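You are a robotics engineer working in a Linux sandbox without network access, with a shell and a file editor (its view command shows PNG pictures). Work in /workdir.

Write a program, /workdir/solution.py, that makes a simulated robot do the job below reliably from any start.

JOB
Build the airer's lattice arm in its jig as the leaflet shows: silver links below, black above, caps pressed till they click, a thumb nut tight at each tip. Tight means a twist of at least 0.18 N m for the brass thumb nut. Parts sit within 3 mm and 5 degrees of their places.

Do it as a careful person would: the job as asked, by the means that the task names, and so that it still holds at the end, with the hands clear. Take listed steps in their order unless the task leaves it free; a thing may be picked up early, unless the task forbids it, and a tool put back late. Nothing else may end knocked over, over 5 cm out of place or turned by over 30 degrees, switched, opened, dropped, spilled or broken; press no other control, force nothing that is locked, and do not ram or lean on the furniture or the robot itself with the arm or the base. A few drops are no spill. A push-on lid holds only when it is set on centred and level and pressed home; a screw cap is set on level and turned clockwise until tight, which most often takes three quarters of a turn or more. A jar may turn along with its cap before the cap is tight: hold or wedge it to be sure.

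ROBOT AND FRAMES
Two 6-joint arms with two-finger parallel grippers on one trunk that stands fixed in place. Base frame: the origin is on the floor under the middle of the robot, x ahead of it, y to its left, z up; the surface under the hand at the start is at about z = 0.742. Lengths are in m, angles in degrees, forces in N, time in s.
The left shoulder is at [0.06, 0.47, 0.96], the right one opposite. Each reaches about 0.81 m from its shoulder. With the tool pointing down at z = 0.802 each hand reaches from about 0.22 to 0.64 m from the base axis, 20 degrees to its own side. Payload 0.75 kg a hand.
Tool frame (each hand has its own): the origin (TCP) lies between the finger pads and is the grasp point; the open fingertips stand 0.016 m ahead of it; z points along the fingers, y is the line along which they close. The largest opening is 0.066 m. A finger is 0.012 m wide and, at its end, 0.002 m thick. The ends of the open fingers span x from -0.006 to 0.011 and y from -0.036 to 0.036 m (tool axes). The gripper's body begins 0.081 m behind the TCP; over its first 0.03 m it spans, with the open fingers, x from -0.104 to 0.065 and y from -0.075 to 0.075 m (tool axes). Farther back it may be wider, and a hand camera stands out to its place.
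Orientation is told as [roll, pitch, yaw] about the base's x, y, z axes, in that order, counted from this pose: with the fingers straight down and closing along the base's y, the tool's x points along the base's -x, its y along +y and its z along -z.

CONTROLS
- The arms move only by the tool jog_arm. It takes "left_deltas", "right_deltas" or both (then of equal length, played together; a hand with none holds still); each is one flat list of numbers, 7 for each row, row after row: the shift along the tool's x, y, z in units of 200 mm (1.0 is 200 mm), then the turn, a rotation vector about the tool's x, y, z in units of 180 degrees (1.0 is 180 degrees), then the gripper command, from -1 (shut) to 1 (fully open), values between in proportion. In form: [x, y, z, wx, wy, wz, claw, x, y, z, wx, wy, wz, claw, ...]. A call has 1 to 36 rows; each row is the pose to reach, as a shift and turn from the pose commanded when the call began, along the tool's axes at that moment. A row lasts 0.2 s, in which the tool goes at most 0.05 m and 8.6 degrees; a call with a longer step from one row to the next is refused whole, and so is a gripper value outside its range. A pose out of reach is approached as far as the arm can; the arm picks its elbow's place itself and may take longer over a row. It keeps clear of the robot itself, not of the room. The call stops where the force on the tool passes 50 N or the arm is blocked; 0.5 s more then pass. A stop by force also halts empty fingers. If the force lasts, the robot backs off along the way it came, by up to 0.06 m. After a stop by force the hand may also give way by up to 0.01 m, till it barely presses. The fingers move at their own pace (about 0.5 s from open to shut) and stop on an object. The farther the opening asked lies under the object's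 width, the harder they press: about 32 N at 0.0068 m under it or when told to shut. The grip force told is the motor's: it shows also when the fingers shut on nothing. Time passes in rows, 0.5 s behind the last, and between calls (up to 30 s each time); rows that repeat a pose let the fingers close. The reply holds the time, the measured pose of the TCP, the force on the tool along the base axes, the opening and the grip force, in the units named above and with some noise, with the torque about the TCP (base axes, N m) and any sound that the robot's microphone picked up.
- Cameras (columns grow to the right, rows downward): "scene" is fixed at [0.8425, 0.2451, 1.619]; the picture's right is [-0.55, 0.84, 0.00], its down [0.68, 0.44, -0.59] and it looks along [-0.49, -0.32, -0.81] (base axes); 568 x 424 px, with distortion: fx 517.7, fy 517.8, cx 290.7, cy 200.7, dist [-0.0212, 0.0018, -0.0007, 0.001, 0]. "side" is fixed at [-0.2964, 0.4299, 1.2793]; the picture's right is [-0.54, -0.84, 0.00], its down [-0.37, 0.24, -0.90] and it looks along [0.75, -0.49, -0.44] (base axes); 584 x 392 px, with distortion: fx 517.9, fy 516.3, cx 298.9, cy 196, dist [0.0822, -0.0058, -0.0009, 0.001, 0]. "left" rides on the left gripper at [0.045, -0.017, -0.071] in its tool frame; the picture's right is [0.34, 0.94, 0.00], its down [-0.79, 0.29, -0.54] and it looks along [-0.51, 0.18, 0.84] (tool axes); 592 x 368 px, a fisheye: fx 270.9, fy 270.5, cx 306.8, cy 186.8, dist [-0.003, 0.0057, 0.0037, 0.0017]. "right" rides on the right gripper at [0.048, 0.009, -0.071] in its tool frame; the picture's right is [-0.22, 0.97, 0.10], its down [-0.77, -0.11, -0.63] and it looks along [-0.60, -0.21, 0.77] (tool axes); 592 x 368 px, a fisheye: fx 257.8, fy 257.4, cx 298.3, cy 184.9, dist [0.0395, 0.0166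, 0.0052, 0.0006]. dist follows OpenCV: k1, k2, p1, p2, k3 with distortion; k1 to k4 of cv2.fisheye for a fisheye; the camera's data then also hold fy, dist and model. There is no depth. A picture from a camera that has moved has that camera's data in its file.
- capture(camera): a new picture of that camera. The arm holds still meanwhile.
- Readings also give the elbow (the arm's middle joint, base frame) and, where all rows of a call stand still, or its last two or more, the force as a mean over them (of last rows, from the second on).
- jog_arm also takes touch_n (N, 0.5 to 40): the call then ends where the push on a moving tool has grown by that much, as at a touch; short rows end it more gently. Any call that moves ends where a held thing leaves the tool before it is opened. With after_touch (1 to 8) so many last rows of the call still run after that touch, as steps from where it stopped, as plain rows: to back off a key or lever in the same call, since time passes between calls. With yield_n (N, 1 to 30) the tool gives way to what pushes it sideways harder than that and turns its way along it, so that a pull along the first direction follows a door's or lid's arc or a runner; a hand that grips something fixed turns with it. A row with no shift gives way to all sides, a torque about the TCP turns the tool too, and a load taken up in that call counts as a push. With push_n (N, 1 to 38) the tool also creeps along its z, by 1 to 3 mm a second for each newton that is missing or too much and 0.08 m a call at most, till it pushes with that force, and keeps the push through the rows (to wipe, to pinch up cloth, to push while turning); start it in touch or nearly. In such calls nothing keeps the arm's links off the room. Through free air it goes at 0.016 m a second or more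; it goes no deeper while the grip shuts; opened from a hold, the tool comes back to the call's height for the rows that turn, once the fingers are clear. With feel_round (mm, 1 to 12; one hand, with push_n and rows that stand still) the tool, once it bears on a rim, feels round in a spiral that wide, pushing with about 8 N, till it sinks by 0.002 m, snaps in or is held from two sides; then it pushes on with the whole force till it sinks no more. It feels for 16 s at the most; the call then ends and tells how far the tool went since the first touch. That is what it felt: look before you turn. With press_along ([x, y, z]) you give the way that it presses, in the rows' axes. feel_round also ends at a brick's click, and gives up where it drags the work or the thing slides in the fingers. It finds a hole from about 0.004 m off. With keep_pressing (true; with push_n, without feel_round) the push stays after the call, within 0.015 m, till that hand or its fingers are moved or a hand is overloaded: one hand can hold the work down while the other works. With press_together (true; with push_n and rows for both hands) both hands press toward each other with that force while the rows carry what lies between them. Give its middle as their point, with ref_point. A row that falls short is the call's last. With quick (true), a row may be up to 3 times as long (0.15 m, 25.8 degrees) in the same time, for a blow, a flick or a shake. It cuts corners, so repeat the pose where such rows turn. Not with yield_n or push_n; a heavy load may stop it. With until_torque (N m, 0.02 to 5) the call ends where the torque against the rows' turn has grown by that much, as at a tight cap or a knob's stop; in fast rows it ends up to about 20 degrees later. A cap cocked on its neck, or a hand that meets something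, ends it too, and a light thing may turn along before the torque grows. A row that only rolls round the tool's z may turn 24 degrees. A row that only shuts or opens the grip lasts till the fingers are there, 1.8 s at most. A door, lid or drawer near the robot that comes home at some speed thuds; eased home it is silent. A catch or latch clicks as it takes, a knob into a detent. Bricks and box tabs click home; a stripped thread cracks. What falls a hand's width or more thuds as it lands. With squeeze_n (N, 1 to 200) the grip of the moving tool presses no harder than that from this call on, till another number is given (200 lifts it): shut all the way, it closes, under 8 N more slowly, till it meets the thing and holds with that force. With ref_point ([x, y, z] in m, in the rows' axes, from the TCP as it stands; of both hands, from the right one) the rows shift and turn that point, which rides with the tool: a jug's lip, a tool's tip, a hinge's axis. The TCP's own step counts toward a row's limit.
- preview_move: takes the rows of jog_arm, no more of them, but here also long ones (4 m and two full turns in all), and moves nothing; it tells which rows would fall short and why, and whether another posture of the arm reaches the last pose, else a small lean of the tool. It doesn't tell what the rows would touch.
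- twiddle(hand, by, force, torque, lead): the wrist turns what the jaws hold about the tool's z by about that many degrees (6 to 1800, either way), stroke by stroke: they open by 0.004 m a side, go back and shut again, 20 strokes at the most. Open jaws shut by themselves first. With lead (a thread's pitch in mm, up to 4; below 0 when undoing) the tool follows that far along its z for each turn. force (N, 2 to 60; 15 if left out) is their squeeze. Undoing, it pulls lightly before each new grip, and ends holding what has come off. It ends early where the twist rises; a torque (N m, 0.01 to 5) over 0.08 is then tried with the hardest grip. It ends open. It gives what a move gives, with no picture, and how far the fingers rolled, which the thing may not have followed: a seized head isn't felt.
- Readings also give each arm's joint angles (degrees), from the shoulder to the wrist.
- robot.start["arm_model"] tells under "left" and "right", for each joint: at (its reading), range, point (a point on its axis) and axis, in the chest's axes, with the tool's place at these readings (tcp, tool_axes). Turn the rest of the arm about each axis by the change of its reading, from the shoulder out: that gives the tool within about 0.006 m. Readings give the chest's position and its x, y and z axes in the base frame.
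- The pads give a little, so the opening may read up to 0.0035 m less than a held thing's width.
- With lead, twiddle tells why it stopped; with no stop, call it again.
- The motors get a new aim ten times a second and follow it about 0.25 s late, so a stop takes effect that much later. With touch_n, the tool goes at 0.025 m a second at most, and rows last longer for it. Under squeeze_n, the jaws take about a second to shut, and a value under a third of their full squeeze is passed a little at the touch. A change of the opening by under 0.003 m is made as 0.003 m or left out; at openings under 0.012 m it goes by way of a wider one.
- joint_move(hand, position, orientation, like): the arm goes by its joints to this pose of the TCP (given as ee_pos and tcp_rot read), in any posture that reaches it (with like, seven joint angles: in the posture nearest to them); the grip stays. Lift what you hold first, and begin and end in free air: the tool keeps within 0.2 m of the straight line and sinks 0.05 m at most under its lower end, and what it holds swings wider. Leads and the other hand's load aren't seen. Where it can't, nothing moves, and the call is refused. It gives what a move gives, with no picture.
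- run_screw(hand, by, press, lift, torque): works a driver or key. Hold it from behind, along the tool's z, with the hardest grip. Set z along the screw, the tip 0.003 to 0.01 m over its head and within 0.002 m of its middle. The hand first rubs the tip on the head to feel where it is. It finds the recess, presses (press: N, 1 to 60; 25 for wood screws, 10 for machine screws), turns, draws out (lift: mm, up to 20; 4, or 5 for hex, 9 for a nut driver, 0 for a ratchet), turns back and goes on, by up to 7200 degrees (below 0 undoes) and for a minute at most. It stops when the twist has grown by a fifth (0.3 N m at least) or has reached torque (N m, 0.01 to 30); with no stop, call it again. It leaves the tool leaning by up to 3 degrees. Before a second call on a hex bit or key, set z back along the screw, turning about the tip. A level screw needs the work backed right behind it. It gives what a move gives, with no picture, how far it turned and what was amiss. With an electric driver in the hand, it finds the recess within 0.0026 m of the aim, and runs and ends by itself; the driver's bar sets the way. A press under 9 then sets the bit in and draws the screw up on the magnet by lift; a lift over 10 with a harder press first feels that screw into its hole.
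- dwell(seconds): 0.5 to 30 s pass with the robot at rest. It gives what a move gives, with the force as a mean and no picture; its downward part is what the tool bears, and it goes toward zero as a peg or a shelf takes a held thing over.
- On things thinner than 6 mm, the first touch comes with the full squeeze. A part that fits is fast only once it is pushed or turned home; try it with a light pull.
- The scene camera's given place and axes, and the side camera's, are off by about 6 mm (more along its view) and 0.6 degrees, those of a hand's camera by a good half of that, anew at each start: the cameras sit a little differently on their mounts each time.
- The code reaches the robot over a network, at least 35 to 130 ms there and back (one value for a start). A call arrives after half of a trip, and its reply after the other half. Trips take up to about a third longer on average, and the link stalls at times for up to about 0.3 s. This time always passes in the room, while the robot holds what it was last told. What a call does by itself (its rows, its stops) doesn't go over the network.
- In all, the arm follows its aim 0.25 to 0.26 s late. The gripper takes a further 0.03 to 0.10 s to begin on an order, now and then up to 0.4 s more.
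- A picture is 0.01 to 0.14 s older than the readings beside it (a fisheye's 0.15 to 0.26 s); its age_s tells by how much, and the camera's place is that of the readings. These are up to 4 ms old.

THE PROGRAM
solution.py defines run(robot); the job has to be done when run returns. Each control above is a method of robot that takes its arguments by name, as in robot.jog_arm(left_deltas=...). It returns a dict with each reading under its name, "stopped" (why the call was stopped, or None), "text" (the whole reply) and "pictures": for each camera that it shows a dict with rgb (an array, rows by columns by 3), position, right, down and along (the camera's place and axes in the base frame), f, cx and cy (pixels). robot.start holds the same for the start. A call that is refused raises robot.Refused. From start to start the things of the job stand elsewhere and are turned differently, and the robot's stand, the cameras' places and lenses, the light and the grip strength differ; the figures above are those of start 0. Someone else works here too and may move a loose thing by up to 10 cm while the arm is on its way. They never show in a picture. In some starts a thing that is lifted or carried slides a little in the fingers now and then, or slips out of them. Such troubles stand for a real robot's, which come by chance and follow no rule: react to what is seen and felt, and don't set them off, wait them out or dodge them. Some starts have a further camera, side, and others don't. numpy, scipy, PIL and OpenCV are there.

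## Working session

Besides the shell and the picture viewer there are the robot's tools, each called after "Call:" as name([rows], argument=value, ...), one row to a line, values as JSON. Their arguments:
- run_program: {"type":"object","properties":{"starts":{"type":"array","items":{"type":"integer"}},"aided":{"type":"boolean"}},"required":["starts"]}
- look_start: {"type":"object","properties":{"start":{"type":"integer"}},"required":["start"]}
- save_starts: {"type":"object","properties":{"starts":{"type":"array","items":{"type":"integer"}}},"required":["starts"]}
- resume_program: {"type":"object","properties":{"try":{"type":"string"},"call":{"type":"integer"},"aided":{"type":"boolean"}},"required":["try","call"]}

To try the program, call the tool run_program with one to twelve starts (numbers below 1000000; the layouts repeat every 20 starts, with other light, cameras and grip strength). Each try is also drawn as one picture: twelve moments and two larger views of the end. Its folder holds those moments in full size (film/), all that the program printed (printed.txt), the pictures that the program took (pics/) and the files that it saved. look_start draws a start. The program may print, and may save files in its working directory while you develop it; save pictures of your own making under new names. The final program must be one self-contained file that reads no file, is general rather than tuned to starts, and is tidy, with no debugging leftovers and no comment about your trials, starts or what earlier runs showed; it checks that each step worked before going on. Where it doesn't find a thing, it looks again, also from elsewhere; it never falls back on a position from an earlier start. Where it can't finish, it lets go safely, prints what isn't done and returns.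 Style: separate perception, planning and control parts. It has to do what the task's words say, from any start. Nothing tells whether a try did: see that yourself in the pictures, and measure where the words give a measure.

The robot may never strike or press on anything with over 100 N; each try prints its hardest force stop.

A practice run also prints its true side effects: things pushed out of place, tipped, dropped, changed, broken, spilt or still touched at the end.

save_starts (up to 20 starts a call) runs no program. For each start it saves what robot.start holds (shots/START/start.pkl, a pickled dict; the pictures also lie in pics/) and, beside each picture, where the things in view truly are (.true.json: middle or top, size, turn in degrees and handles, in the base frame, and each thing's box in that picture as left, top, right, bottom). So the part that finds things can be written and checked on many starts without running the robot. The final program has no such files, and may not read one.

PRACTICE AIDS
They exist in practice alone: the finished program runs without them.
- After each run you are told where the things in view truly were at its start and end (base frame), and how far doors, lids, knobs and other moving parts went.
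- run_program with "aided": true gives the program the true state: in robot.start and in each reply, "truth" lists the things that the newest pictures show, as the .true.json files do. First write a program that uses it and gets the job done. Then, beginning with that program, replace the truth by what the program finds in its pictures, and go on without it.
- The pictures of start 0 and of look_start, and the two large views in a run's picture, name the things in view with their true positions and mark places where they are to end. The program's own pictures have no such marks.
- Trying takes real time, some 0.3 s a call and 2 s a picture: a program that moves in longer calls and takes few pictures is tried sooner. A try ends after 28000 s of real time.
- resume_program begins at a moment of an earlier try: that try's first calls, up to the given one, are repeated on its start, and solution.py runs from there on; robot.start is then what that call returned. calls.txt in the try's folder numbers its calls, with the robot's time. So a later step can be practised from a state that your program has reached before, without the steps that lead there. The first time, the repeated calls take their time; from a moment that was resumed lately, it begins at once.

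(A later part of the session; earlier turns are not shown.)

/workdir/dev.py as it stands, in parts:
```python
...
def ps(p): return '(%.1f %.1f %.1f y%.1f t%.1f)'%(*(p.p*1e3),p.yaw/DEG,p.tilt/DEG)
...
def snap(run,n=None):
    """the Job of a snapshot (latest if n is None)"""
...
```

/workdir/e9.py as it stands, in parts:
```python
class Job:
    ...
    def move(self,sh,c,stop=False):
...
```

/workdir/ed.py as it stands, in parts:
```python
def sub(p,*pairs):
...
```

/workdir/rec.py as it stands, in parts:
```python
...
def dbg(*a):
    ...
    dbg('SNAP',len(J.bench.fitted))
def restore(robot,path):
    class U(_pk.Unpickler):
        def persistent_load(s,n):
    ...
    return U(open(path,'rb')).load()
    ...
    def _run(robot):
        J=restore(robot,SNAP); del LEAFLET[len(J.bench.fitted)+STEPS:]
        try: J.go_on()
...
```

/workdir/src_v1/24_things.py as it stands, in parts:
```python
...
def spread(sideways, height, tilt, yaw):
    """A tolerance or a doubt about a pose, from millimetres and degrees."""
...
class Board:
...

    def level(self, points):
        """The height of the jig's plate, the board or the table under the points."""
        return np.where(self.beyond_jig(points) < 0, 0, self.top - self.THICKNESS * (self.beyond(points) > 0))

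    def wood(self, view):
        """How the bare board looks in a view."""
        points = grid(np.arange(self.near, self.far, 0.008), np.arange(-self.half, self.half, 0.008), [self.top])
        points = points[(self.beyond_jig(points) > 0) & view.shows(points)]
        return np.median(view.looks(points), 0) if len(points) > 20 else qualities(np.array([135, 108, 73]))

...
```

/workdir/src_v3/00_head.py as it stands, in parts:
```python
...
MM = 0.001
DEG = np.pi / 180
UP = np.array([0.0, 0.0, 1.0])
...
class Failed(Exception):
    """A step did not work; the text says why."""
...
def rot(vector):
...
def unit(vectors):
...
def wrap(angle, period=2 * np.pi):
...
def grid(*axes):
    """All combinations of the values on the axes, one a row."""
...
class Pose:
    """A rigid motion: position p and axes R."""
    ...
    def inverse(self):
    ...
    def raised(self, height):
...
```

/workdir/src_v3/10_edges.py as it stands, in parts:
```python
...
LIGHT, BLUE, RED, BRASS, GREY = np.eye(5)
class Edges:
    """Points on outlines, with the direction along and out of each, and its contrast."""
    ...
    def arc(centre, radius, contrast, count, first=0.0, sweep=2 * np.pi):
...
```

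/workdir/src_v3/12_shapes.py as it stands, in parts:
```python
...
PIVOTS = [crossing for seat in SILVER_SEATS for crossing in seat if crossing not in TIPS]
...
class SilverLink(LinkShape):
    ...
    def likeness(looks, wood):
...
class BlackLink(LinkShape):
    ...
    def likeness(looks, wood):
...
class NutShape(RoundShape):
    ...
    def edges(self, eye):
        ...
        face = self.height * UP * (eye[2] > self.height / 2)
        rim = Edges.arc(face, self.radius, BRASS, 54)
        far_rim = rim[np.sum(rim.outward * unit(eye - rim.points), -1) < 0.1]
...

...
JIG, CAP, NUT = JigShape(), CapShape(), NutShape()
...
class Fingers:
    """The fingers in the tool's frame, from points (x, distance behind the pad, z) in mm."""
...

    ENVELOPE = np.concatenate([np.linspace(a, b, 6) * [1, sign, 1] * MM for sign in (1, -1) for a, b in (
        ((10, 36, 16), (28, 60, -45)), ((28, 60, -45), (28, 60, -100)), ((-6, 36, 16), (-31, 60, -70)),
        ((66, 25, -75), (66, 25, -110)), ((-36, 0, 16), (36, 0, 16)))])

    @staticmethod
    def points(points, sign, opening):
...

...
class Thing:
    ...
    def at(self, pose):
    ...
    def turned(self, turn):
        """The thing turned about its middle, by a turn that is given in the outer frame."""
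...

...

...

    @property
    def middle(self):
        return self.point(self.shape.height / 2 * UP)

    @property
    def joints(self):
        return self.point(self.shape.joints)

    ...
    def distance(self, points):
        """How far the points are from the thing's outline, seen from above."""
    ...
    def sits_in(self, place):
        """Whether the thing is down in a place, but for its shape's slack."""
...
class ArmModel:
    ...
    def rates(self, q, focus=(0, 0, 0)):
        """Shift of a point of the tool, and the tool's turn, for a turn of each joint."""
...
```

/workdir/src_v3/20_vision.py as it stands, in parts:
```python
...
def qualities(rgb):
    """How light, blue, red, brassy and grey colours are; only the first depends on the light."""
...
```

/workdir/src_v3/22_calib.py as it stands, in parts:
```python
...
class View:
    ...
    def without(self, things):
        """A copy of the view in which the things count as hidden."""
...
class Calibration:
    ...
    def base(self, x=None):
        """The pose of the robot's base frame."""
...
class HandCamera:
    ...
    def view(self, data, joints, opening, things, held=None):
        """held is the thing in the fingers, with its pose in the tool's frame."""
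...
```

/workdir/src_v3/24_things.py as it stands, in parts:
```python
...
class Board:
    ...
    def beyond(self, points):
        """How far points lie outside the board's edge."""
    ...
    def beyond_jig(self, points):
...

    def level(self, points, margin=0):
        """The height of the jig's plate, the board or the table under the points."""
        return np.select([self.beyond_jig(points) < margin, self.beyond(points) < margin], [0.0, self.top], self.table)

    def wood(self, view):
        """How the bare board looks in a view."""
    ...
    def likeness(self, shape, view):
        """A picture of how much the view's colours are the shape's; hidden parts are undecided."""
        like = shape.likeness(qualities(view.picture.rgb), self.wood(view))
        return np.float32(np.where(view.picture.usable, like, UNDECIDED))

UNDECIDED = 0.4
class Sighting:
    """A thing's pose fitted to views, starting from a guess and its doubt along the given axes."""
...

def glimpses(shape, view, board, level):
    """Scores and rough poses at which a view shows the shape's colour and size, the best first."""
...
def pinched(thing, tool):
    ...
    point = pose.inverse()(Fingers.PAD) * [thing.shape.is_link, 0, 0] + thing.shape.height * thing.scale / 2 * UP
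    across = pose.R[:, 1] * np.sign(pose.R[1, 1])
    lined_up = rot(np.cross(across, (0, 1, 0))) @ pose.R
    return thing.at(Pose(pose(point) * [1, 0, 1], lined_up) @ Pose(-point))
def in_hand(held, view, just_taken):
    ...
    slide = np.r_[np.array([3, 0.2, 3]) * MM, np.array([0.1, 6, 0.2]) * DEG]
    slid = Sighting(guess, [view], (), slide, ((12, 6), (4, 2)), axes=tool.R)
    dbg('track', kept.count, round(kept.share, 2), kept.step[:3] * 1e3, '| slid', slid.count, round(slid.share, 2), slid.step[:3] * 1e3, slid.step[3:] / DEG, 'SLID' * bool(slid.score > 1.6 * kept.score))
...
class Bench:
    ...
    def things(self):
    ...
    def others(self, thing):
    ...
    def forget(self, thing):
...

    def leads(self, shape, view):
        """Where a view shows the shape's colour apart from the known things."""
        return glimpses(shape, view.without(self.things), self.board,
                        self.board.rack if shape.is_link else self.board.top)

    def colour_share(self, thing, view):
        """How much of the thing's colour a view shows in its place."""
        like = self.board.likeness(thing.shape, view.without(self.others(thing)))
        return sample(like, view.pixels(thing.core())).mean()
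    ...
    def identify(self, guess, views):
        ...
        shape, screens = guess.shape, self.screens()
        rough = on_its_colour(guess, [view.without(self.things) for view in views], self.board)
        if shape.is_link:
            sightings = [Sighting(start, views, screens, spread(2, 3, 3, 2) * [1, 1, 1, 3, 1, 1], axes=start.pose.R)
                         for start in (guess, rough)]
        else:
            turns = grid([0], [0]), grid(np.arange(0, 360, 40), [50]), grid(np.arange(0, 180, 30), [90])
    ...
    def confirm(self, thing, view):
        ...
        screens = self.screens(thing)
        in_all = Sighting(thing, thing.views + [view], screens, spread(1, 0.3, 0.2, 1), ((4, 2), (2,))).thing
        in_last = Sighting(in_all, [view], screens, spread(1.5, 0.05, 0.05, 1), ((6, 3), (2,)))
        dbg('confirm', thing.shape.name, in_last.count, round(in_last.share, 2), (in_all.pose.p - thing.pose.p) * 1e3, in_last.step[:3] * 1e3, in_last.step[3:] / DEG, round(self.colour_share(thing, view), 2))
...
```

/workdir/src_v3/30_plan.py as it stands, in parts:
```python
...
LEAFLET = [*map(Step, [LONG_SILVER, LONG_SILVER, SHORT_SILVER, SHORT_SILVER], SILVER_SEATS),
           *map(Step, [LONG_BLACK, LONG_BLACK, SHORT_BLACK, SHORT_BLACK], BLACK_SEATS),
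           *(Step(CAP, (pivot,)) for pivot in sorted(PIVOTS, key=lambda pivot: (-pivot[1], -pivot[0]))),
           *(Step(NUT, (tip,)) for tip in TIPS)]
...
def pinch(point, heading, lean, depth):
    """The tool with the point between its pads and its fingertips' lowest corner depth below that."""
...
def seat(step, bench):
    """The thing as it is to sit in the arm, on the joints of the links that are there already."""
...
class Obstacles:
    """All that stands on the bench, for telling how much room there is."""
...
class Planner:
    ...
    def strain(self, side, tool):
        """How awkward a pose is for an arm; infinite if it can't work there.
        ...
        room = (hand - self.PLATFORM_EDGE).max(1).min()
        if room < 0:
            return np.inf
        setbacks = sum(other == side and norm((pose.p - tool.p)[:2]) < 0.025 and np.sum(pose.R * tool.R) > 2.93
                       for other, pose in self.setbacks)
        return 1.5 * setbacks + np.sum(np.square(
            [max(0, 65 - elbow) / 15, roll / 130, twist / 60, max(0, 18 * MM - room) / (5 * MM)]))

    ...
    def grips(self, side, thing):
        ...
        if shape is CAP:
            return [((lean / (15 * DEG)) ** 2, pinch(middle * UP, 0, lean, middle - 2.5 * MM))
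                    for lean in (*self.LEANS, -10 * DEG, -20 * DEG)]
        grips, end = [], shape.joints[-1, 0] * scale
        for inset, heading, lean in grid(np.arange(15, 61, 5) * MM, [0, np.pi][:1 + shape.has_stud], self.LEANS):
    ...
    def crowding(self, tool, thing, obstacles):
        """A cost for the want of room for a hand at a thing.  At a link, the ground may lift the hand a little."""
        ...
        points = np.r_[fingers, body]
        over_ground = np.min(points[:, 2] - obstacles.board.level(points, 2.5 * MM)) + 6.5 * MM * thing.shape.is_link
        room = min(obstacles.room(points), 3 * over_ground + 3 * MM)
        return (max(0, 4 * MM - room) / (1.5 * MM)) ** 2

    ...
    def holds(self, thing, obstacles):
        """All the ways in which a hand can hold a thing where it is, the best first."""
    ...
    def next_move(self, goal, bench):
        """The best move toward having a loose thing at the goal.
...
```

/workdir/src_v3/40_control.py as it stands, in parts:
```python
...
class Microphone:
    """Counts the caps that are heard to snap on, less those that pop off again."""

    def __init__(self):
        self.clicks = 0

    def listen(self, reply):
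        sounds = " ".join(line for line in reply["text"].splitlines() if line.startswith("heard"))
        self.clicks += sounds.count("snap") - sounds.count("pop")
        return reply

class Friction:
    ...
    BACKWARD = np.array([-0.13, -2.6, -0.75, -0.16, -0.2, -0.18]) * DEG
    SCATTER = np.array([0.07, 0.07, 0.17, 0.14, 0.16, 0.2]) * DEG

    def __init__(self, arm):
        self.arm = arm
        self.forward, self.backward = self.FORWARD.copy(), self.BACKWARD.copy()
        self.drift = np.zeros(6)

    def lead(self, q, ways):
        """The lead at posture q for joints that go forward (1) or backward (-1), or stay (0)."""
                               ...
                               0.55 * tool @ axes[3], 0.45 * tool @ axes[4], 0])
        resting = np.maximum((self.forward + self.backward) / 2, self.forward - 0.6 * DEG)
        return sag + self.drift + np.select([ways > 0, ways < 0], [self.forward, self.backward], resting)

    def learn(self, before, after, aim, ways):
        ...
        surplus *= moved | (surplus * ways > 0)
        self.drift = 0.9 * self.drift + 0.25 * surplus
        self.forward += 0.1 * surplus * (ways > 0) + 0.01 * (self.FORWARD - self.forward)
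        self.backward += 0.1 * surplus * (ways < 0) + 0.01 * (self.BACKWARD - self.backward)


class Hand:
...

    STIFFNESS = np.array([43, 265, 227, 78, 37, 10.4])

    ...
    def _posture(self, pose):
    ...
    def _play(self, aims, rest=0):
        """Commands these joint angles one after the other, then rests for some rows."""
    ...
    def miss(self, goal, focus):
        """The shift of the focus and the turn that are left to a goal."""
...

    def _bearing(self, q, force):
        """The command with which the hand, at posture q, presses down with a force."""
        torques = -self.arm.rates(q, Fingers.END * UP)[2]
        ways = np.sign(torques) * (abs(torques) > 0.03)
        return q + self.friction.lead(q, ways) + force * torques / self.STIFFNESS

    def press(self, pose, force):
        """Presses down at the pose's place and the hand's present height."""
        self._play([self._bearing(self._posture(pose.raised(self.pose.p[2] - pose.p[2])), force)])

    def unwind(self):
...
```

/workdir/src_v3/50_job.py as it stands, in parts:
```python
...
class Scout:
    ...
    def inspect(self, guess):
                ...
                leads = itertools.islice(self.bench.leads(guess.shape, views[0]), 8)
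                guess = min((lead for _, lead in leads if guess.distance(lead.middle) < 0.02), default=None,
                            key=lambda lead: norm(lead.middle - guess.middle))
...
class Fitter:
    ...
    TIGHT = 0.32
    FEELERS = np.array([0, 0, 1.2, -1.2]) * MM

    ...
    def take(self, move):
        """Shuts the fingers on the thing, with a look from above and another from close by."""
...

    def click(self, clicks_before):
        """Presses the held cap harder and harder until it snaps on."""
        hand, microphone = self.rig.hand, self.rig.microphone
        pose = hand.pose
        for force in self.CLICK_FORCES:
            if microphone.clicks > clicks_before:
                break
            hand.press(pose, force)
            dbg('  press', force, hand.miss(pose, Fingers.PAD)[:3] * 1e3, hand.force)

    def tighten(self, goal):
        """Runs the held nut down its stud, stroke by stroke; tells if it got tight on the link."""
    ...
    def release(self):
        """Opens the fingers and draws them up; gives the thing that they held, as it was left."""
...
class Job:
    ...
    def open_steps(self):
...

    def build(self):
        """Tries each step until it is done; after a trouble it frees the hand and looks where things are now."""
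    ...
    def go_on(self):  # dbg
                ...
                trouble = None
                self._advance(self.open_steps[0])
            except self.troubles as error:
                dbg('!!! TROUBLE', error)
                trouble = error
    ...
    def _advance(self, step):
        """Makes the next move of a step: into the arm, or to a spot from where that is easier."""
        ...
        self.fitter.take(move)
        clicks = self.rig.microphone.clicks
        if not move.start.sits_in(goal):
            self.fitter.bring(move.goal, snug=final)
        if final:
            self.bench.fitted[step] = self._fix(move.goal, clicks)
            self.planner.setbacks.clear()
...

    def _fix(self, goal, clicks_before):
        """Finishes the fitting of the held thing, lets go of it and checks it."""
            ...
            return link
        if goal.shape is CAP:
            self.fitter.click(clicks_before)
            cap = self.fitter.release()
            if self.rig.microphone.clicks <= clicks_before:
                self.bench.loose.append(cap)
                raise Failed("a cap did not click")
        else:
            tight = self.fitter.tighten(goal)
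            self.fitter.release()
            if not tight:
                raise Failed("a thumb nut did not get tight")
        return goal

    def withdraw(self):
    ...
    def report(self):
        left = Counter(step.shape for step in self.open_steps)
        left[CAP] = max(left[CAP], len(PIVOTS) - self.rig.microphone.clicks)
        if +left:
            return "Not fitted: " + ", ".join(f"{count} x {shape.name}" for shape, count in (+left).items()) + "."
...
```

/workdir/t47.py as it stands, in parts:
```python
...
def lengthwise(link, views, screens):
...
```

```bash
cd /workdir && cat ed.py && cat > ed1.py <<'E'
from ed import sub
sub('src/12_shapes.py','''        ((10, 36, 16), (28, 60, -45)), ((28, 60, -45), (28, 60, -100)), ((-6, 36, 16), (-31, 60, -70)),
        ((66, 25, -75), (66, 25, -110)), ((-36, 0, 16), (36, 0, 16)))])''','''        ((8, 32, 16), (25, 60, -45)), ((25, 60, -45), (25, 75, -95)), ((50, 15, -74), (62, 10, -82)),
        ((-2, 32, 16), (-25, 62, -45)), ((-25, 62, -45), (-25, 75, -95)), ((-97, 18, -90), (-108, 18, -123)))])''',
'''rim = Edges.arc(face, self.radius, BRASS, 54)''','''rim = Edges.arc(face, self.radius, BRASS + 0.3 * LIGHT, 54)''')
sub('src/24_things.py','''    def level(self, points, margin=0):
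        """The height of the jig's plate, the board or the table under the points."""
        return np.select([self.beyond_jig(points) < margin, self.beyond(points) < margin], [0.0, self.top], self.table)
''','''    def level(self, points):
        """The height of the jig's plate, the board or the table under the points."""
        return np.select([self.beyond_jig(points) < 0, self.beyond(points) < 0], [0.0, self.top], self.table)

    def room(self, points):
        """How clear the points are of plate, board and table; less room is needed over them than beside them."""
        over = 3 * (points[:, 2] + MM - np.c_[[0, self.top, self.table]])
        return np.maximum(over, [self.beyond_jig(points), self.beyond(points), over[2]]).min()
''','''colours are the shape's; hidden parts are undecided."""
        like = shape.likeness(qualities(view.picture.rgb), self.wood(view))
''','''colours are the shape's; hidden and glaring parts are undecided."""
        like = shape.likeness(qualities(view.picture.rgb), self.wood(view))
        like = np.maximum(like, UNDECIDED * (view.picture.rgb.min(2) > 200))
''','''def glimpses(''','''def lengthwise(thing, views, screens):
    """The thing; a link is shifted along itself if its ends and joints then agree much better with the views."""
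    def shifted(shift):
        return thing.at(thing.pose @ Pose((shift, 0, 0)))

    if not thing.shape.is_link:
        return thing
    sightings = {shift: Sighting(shifted(shift * MM), views, screens, spread(1.5, 0.5, 0.05, 1), ((6, 3), (2,)))
                 for shift in range(-21, 22, 3)}
    best = max(sightings.values(), key=lambda sighting: sighting.score)
    return shifted(thing.pose.inverse()(best.thing.pose.p)[0] * (best.score > 1.4 * sightings[0].score))


def glimpses(''','''    across = pose.R[:, 1] * np.sign(pose.R[1, 1])
''','''    across = unit(pose.R @ (pose.R[1] * [not thing.shape.is_link, 1, 0]))
''','''    slid = Sighting(guess, [view], (), slide,''','''    slid = Sighting(lengthwise(guess, [view], ()), [view], (), slide,''',
'''    def leads(self, shape, view):
        """Where a view shows the shape's colour apart from the known things."""
        return glimpses(shape, view.without(self.things), self.board,
''','''    def masked(self, view, shape, thing=None):
        """The view without the other known things, but for the links that a cap or nut may stand on."""
        return view.without([other for other in self.others(thing) if shape.is_link or not other.shape.is_link])

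    def leads(self, shape, view):
        """Where a view shows the shape's colour apart from the known things."""
        return glimpses(shape, self.masked(view, shape), self.board,
''','''view.without(self.others(thing)))''','''self.masked(view, thing.shape, thing))''',
'''[view.without(self.things) for view in views]''','''[self.masked(view, shape) for view in views]''',
'''            sightings = [Sighting(start, views, screens, spread(2, 3, 3, 2) * [1, 1, 1, 3, 1, 1], axes=start.pose.R)
                         for start in (guess, rough)]
''','''            def sight(start):
                return Sighting(start, views, screens, spread(2, 3, 3, 2) * [1, 1, 1, 3, 1, 1], axes=start.pose.R)

            sightings = [sight(lengthwise(sight(start).thing, views, screens)) for start in (guess, rough)]
''','''        in_all = Sighting(thing, thing.views + [view], screens, spread(1, 0.3, 0.2, 1), ((4, 2), (2,))).thing
''','''        guess = lengthwise(thing, [view], screens)
        in_all = Sighting(guess, thing.views + [view], screens, spread(1, 0.3, 0.2, 1), ((4, 2), (2,))).thing
''')
sub('src/30_plan.py','''        if room < 0:
            return np.inf''','''        if room < 2 * MM:
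            return np.inf''','1.5 * setbacks +','1.5 * setbacks ** 3 +','max(0, 18 * MM - room) / (5 * MM)','max(0, 14 * MM - room) / (3 * MM)',
'''            return [((lean / (15 * DEG)) ** 2, pinch(middle * UP, 0, lean, middle - 2.5 * MM))
                    for lean in (*self.LEANS, -10 * DEG, -20 * DEG)]
''','''            return [((lean / (15 * DEG)) ** 2 + rise / MM, pinch(middle * UP, 0, lean, middle - 2.5 * MM - rise))
                    for lean, rise in grid([*self.LEANS, -10 * DEG, -20 * DEG], [0, 3 * MM])]
''','''        over_ground = np.min(points[:, 2] - obstacles.board.level(points, 2.5 * MM)) + 6.5 * MM * thing.shape.is_link
        room = min(obstacles.room(points), 3 * over_ground + 3 * MM)
''','''        room = min(obstacles.room(points), obstacles.board.room(points + 6.5 * MM * UP * thing.shape.is_link))
''')
sub('src/40_control.py','''    """Counts the caps that are heard to snap on, less those that pop off again."""

    def __init__(self):
        self.clicks = 0
''','''    """Counts how often caps are heard to snap on and to pop off again."""

    def __init__(self):
        self.snaps = self.pops = 0
''','''        self.clicks += sounds.count("snap") - sounds.count("pop")
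''','''        self.snaps += sounds.count("snap")
        self.pops += sounds.count("pop")
''','''    SCATTER = np.array([0.07, 0.07, 0.17, 0.14, 0.16, 0.2]) * DEG
''','''    SCATTER = np.array([0.07, 0.07, 0.17, 0.14, 0.16, 0.2]) * DEG
    LEEWAY = 0.3 * DEG
''','''        self.forward, self.backward = self.FORWARD.copy(), self.BACKWARD.copy()
        self.drift = np.zeros(6)
''','''        self.learnt = np.zeros((3, 6))
''','''        resting = np.maximum((self.forward + self.backward) / 2, self.forward - 0.6 * DEG)
        return sag + self.drift + np.select([ways > 0, ways < 0], [self.forward, self.backward], resting)
''','''        drift, forward, backward = self.learnt + [sag, self.FORWARD, self.BACKWARD]
        resting = np.maximum((forward + backward) / 2, forward - 0.6 * DEG)
        return drift + np.select([ways > 0, ways < 0], [forward, backward], resting)
''','''        self.drift = 0.9 * self.drift + 0.25 * surplus
        self.forward += 0.1 * surplus * (ways > 0) + 0.01 * (self.FORWARD - self.forward)
        self.backward += 0.1 * surplus * (ways < 0) + 0.01 * (self.BACKWARD - self.backward)
''','''        drift, forward, backward = self.learnt
        self.learnt = np.clip([0.9 * drift + 0.25 * surplus, 0.99 * forward + 0.1 * surplus * (ways > 0),
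                               0.99 * backward + 0.1 * surplus * (ways < 0)], -self.LEEWAY, self.LEEWAY)
''','STIFFNESS = np.array([43, 265, 227, 78, 37, 10.4])','STIFFNESS = np.array([200, 235, 400, 100, 180, 10.4])',
'''    def _bearing(self, q, force):
        """The command with which the hand, at posture q, presses down with a force."""
        torques = -self.arm.rates(q, Fingers.END * UP)[2]
        ways = np.sign(torques) * (abs(torques) > 0.03)
        return q + self.friction.lead(q, ways) + force * torques / self.STIFFNESS

    def press(self, pose, force):
        """Presses down at the pose's place and the hand's present height."""
        self._play([self._bearing(self._posture(pose.raised(self.pose.p[2] - pose.p[2])), force)])
''','''    def press(self, pose, force, sideways=(0, 0)):
        """Presses down, and sideways, with so many newtons at the pose's place and the hand's present height."""
        q = self._posture(pose.raised(self.pose.p[2] - pose.p[2]))
        levers = self.trim.R @ self.calibration.base().R @ self.arm.rates(q, Fingers.PAD)[:3]
        ways = -np.sign(levers[2]) * (abs(levers[2]) > 0.03)
        self._play([q + self.friction.lead(q, ways) + np.r_[sideways, -force] @ levers / self.STIFFNESS])
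''')
sub('src/50_job.py','guess.distance(lead.middle) < 0.02)','guess.distance(lead.middle) < 0.04)',
'np.array([0, 0, 1.2, -1.2]) * MM','np.array([0, 0, 1.2, -1.2, 2.2]) * MM',
'''    def click(self, clicks_before):
        """Presses the held cap harder and harder until it snaps on."""
        hand, microphone = self.rig.hand, self.rig.microphone
        pose = hand.pose
        for force in self.CLICK_FORCES:
            if microphone.clicks > clicks_before:
                break
            hand.press(pose, force)
            dbg('  press', force, hand.miss(pose, Fingers.PAD)[:3] * 1e3, hand.force)
''','''    def click(self, snaps_before):
        """Presses the held cap harder and harder until it snaps on, and leans against any drift off the pin."""
        hand, microphone = self.rig.hand, self.rig.microphone
        pose, sideways = hand.pose, np.zeros(2)
        for force in self.CLICK_FORCES:
            if microphone.snaps > snaps_before:
                break
            hand.press(pose, force, sideways)
            sideways += 3 / MM * hand.miss(pose, Fingers.PAD)[:2]
            dbg('  press', force, hand.miss(pose, Fingers.PAD)[:3] * 1e3, hand.force, sideways)
''','''                self._advance(self.open_steps[0])
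''','''                self._advance(self.open_steps[0])
                self._mend()
''','''    def build(self):''','''    @property
    def clicks_wanting(self):
        """By how many the fitted caps outnumber those that, by ear, have snapped on and stayed on."""
        microphone = self.rig.microphone
        return len(PIVOTS) - sum(step.shape is CAP for step in self.open_steps) - microphone.snaps + microphone.pops

    def build(self):''','''        clicks = self.rig.microphone.clicks
''','''        snaps = self.rig.microphone.snaps
''','self._fix(move.goal, clicks)','self._fix(move.goal, snaps)','def _fix(self, goal, clicks_before)','def _fix(self, goal, snaps_before)',
'''        if goal.shape is CAP:
            self.fitter.click(clicks_before)
            cap = self.fitter.release()
            if self.rig.microphone.clicks <= clicks_before:
                self.bench.loose.append(cap)
                raise Failed("a cap did not click")
        else:
            tight = self.fitter.tighten(goal)
            self.fitter.release()
            if not tight:
                raise Failed("a thumb nut did not get tight")
        return goal
''','''        fast = False
        with contextlib.suppress(Interrupted):
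            fast = self.fitter.tighten(goal) if goal.shape is NUT else self.fitter.click(snaps_before)
        thing = self.fitter.release()
        if goal.shape is CAP:
            fast = self.rig.microphone.snaps > snaps_before or self.clicks_wanting < 0
        if not fast:
            self.bench.loose.append(thing)
            raise Failed(f"a {goal.shape.name} sits in its place but is not fast")
        return goal

    def _mend(self):
        """Presses the fitted caps again, the latest first, until one that was heard to pop has snapped back."""
        for step, cap in reversed(list(self.bench.fitted.items())):
            if step.shape is CAP and self.clicks_wanting > 0:
                for hold in self.planner.holds(cap, Obstacles(self.bench.board, self.bench.others(cap)))[:1]:
                    self.fitter.take(hold)
                    self.bench.fitted[step] = cap
                    self.fitter.click(self.rig.microphone.snaps)
                    self.fitter.release()
''','''        left[CAP] = max(left[CAP], len(PIVOTS) - self.rig.microphone.clicks)
''','''        left[CAP] += max(0, self.clicks_wanting)
''')
sub('rec.py','''        J=restore(robot,SNAP);''','''        J=restore(robot,SNAP); upgrade(J);''','''def restore(''','''def upgrade(J):
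    m=J.rig.microphone
    if hasattr(m,'clicks'): m.snaps,m.pops=m.clicks,0; del m.clicks
    for h in J.rig.hands.values():
        f=h.friction
        if not hasattr(f,'learnt'): f.learnt=np.array([f.drift,f.forward-f.FORWARD,f.backward-f.BACKWARD])
def restore(''')
E
python ed1.py && grep -n "level(" src/*.py | grep -v "def " | cut -c1-150; cat t22.py
```

```text
def sub(p,*pairs):
    s=open(p).read()
    for a,b in zip(pairs[::2],pairs[1::2]):
        assert s.count(a)==1,(p,a,s.count(a))
        s=s.replace(a,b)
    open(p,'w').write(s)
src/24_things.py:248:                if abs(self.board.level(guess.middle + grid([-3 * MM, 3 * MM], [0], [0])) - guess.bottom).min() < MM]
src/24_things.py:283:        drop = level.bottom - self.board.level(level.middle)
src/30_plan.py:40:    return tool.raised(max(0, np.max(board.level(tips) - tips[:, 2])))
src/30_plan.py:216:            height = board.level(spots[index]) - thing.shape.foot * thing.scale
from dev import *
import re,time
for s in map(int,sys.argv[1:]):
    cal,_,_=replay_views(f'017_start{s}')
    R=Run(f'017_start{s}'); l=[l for l in open(f'runs/017_start{s}/dev.txt') if 'ODD' in l][0]; print('\n==',s)
    K=sorted(R.K); V=[R[i] for i in K]; sc=V[-1].things[0].scale; left,right=V[3:6],V[9:12]; ov=left[:2]+right[:2]
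    B=Bench(Board(ov,Thing(JIG,Pose(),sc))); t0=time.time()
    p=np.array([float(x) for x in re.search(r'\((\S+) (\S+) (\S+) y',l).groups()])*MM; sh=CAP if 'cap' in l else NUT
    vs=[V[-2],V[-1],V[-3]]; g=min((g for _,g in B.leads(sh,vs[0])),key=lambda g:norm(g.middle-p)); B.identify(g,vs); print([ps(t.pose) for t in B.loose])
    for shape in Bench.KIT:
        for views in (left[1:], right[1:]) if shape.is_link else (ov, right[:2] + left[:2]): B.note_level_things(shape, views)
        leads=sorted([l for v in ov for l in itertools.islice(B.leads(shape,v),2*B.missing(shape))],key=lambda l:-l[0])
        if leads: print(shape.name,[(round(a,2),ps(b.pose)) for a,b in leads]); t=leads[0][1]; B.loose.append(t if shape.is_link else along_sight(t,B.board.level(t.middle)))
    print({sh.name:B.missing(sh) for sh in B.KIT},round(time.time()-t0,1)); P=Planner(cal)
    for st in LEAFLET:
        shape,c=st
        for k in range(4):
            t0=time.time(); goal=seat(st,B); m=P.next_move(goal,B); final=m.goal.sits_in(goal)
            print(shape.name,c[0],m.side,round(m.cost,1),'lean',round(180-m.grip.tilt/DEG),round(180-(m.start.pose@m.grip).tilt/DEG),round(180-(m.goal.pose@m.grip).tilt/DEG),m.grip.p*1e3,ps(m.start.pose),'' if final else ps(m.goal.pose),round(Obstacles(B.board,B.others(m.thing)).entry(m.goal)*1e3,1),round(time.time()-t0,1))
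            B.forget(m.thing); t=m.goal
            if final: B.fitted[st]=t; break
            if not shape.is_link:
                ax=unit(np.cross(UP,t.pose.R[:,2])); t=t.turned(rot(ax*((np.pi/2 if t.pose.tilt>.8 else 0)-t.pose.tilt))); t=t.at(t.pose.raised(B.board.level(t.middle)-t.bottom))
            B.loose.append(t)
```

```bash
cd /workdir && python - <<'E'
from ed import sub
sub('src/24_things.py','''        """How clear the points are of plate, board and table; less room is needed over them than beside them."""
        over = 3 * (points[:, 2] + MM - np.c_[[0, self.top, self.table]])
        return np.maximum(over, [self.beyond_jig(points), self.beyond(points), over[2]]).min()
''','''        """How clear the points are of plate, board and table; less room is needed over them than beside them."""
        over = points[:, 2] + MM - np.c_[[0, self.top, self.table]]
        return np.maximum(over, [self.beyond_jig(points) - MM, self.beyond(points) - MM, over[2]]).min()
''')
sub('src/30_plan.py','obstacles.room(points), obstacles.board.room','obstacles.room(points), 3 * obstacles.board.room')
E
cat > t22.py <<'E'
from dev import *
import re,time
for run in sys.argv[1:]:
    n=min(int(f.split('snap')[1][:-4]) for f in glob.glob(f'runs/{run}/snap*.pkl')); J=snap(run,n); B,P=J.bench,J.planner; print('\n==',run,end=' '); t0=time.time()
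    for st in LEAFLET:
        shape,c=st
        for k in range(4):
            goal=seat(st,B); m=P.next_move(goal,B); final=m.goal.sits_in(goal)
            print(f'{m.side[0]}{m.cost:.0f}'+'~'*(not final),end=' ')
            if m.cost>9 or m.start.pose.tilt>.3:
                a,b=m.start.pose@m.grip,m.goal.pose@m.grip
                hl=lambda t:(round(wrap(t.yaw+np.pi)/DEG),round(-np.arcsin(t.R[2,0])/DEG))
                print('\n   ',shape.name,c[0],'head,lean',hl(a),hl(b),ps(m.start.pose),'' if final else ps(m.goal.pose),'near',round(B.board.near*1e3),'strain',round(P.strain(m.side,a),1),'crowd',round(P.crowding(a,m.start,Obstacles(B.board,B.others(m.thing))),1))
            B.forget(m.thing); t=m.goal
            if final: B.fitted[st]=t; break
            if not shape.is_link and t.pose.tilt>.01:
                ax=unit(np.cross(UP,t.pose.R[:,2])); t=t.turned(rot(ax*((np.pi/2 if t.pose.tilt>.8 else 0)-t.pose.tilt))); t=t.at(t.pose.raised(B.board.level(t.middle)-t.bottom))
            B.loose.append(t)
    print(round(time.time()-t0),'s')
E
python t22.py 020_start{11,12,13,15,35,16,6}
```

```text
== 020_start11 l4 l1 l6~ r1 l1 r0 r0 r3 r0 l3 l1 r1 r1 r0 r2 r2 r8 l28~ 
    thumb nut (0, 3) head,lean (-20, 20) (-120, -20) (-164.3 199.8 -9.3 y-1.1 t50.2) (-112.1 111.1 -3.9 y-107.3 t10.2) near -160 strain 4.2 crowd 21.9
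l0 r0 13 s

== 020_start12 l2 l0 l6~ r1 l1 r2 r0 r6~ l1 r0 l14~ 
    cap (1, 2) head,lean (0, 20) (-120, -30) (-169.7 65.0 -11.2 y25.8 t84.3) (-107.7 72.7 -2.4 y-116.6 t34.3) near -162 strain 1.2 crowd 0.0
l0 l0 l1 l4 r1 r1 r1 r0 l0 r0 15 s

== 020_start13 l3 l1 l7~ r1 l1 r1 r0 r7~ l1 r0 r17~ 
    cap (1, 2) head,lean (0, 20) (140, -30) (-173.2 -161.5 -11.2 y-109.0 t88.4) (-136.6 -29.5 -1.8 y-34.0 t38.4) near -166 strain 1.2 crowd 0.0
l2 l0 l2 r2 r0 r0 r0 r0 l0 r0 16 s

== 020_start15 l3 l0 l6~ r1 l1 r2 r0 r6~ l1 r4 r7~ 
    cap (1, 2) head,lean (94, -30) (0, 40) (-189.0 -157.3 -4.6 y-180.0 t180.0) (-102.7 52.0 5.2 y88.8 t110.0) near -160 strain 0.1 crowd 0.0
l13~ 
    cap (1, 2) head,lean (0, -20) (-40, 40) (-103.1 52.0 1.1 y90.0 t90.0) (-99.0 -17.8 -2.9 y53.0 t30.0) near -160 strain 1.9 crowd 0.0
l2 l0 l2 r3 r1 r0 r0 r0 l0 r0 16 s

== 020_start35 l3 l0 l7~ r1 l1 r2 r1 r7~ l1 r6 r7~ 
    cap (1, 2) head,lean (149, 40) (140, -30) (-212.3 -142.1 -10.6 y-166.6 t86.9) (-129.6 -18.7 -4.5 y143.2 t16.9) near -160 strain 1.7 crowd 0.0
l2 l0 l3 r5 r2 r2 r2 r5 l0 r0 17 s

== 020_start16 l1 l1 l3 l1 r5 r1 r6~ l1 r1 l0 l1 l0 l1 l0 l1 r3 r0 l0 r1 11 s

== 020_start6 l3 l1 l6~ r1 l1 r2 r1 r6 r1 l1 l0 l2 r3 r1 r1 r1 r0 l0 r0 13 s
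```

```bash
cd /workdir && cp -r src src_v4 && ls && ls runs/020_start14/snap*.pkl && cat mk.sh && wc -l src/*.py rec.py
```

```text
calib.pkl
dev.py
e1.py
e10.py
e11.py
e12.py
e13.py
e2.py
e3.py
e4.py
e5.py
e6.py
e7.py
e8.py
e9.py
ed.py
ed1.py
explib.py
fric.pkl
lg.sh
linkviews.pkl
mk.sh
mont.py
pics
presses.pkl
rec.py
runs
shots
solution.py
src
src_v1
src_v2
src_v3
src_v4
start0
sv
t1.py
t10.py
t11.py
t12.py
t13.py
t14.py
t15.py
t16.py
t17.py
t18.py
t19.py
t2.py
t20.py
t21.py
t22.py
t23.py
t24.py
t25.py
t26.py
t27.py
t28.py
t29.py
t3.py
t30.py
t31.py
t32.py
t33.py
t34.py
t35.py
t36.py
t37.py
t38.py
t39.py
t4.py
t40.py
t41.py
t42.py
t43.py
t44.py
t45.py
t46.py
t47.py
t48.py
t49.py
t5.py
t50.py
t51.py
t52.py
t53.py
t6.py
t7.py
t8.py
t9.py
up.py
v
runs/020_start14/snap127.pkl
runs/020_start14/snap179.pkl
runs/020_start14/snap218.pkl
runs/020_start14/snap259.pkl
runs/020_start14/snap302.pkl
runs/020_start14/snap371.pkl
runs/020_start14/snap416.pkl
runs/020_start14/snap45.pkl
runs/020_start14/snap462.pkl
runs/020_start14/snap509.pkl
runs/020_start14/snap557.pkl
runs/020_start14/snap90.pkl
#!/bin/bash
# mk.sh dev [SNAP STEPS] | mk.sh final
if [ "$1" = final ]; then
  cat src/*.py | grep -v -E '^\s*dbg\(|# dbg$' | cat -s | python -c "
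import sys,re
s=sys.stdin.read()
s=re.sub(r'\n\n(?=(class |def |# ====.*\n# [A-Z]))','\n\n\n',s)
s=re.sub(r'(\n    [^\n]*\n)\n(?=[A-Za-z#])(?!class |def )',lambda m:m.group(1)+'\n\n',s)
open('solution.py','w').write(s)"
else (cat src/*.py; echo "SNAP='$2'; STEPS=${3:-99}"; cat rec.py) > solution.py; fi
python -c "import ast;ast.parse(open('solution.py').read())"
   141 src/00_head.py
    45 src/10_edges.py
   400 src/12_shapes.py
   153 src/20_vision.py
   267 src/22_calib.py
   319 src/24_things.py
   283 src/30_plan.py
   305 src/40_control.py
   328 src/50_job.py
    63 rec.py
  2304 total
```

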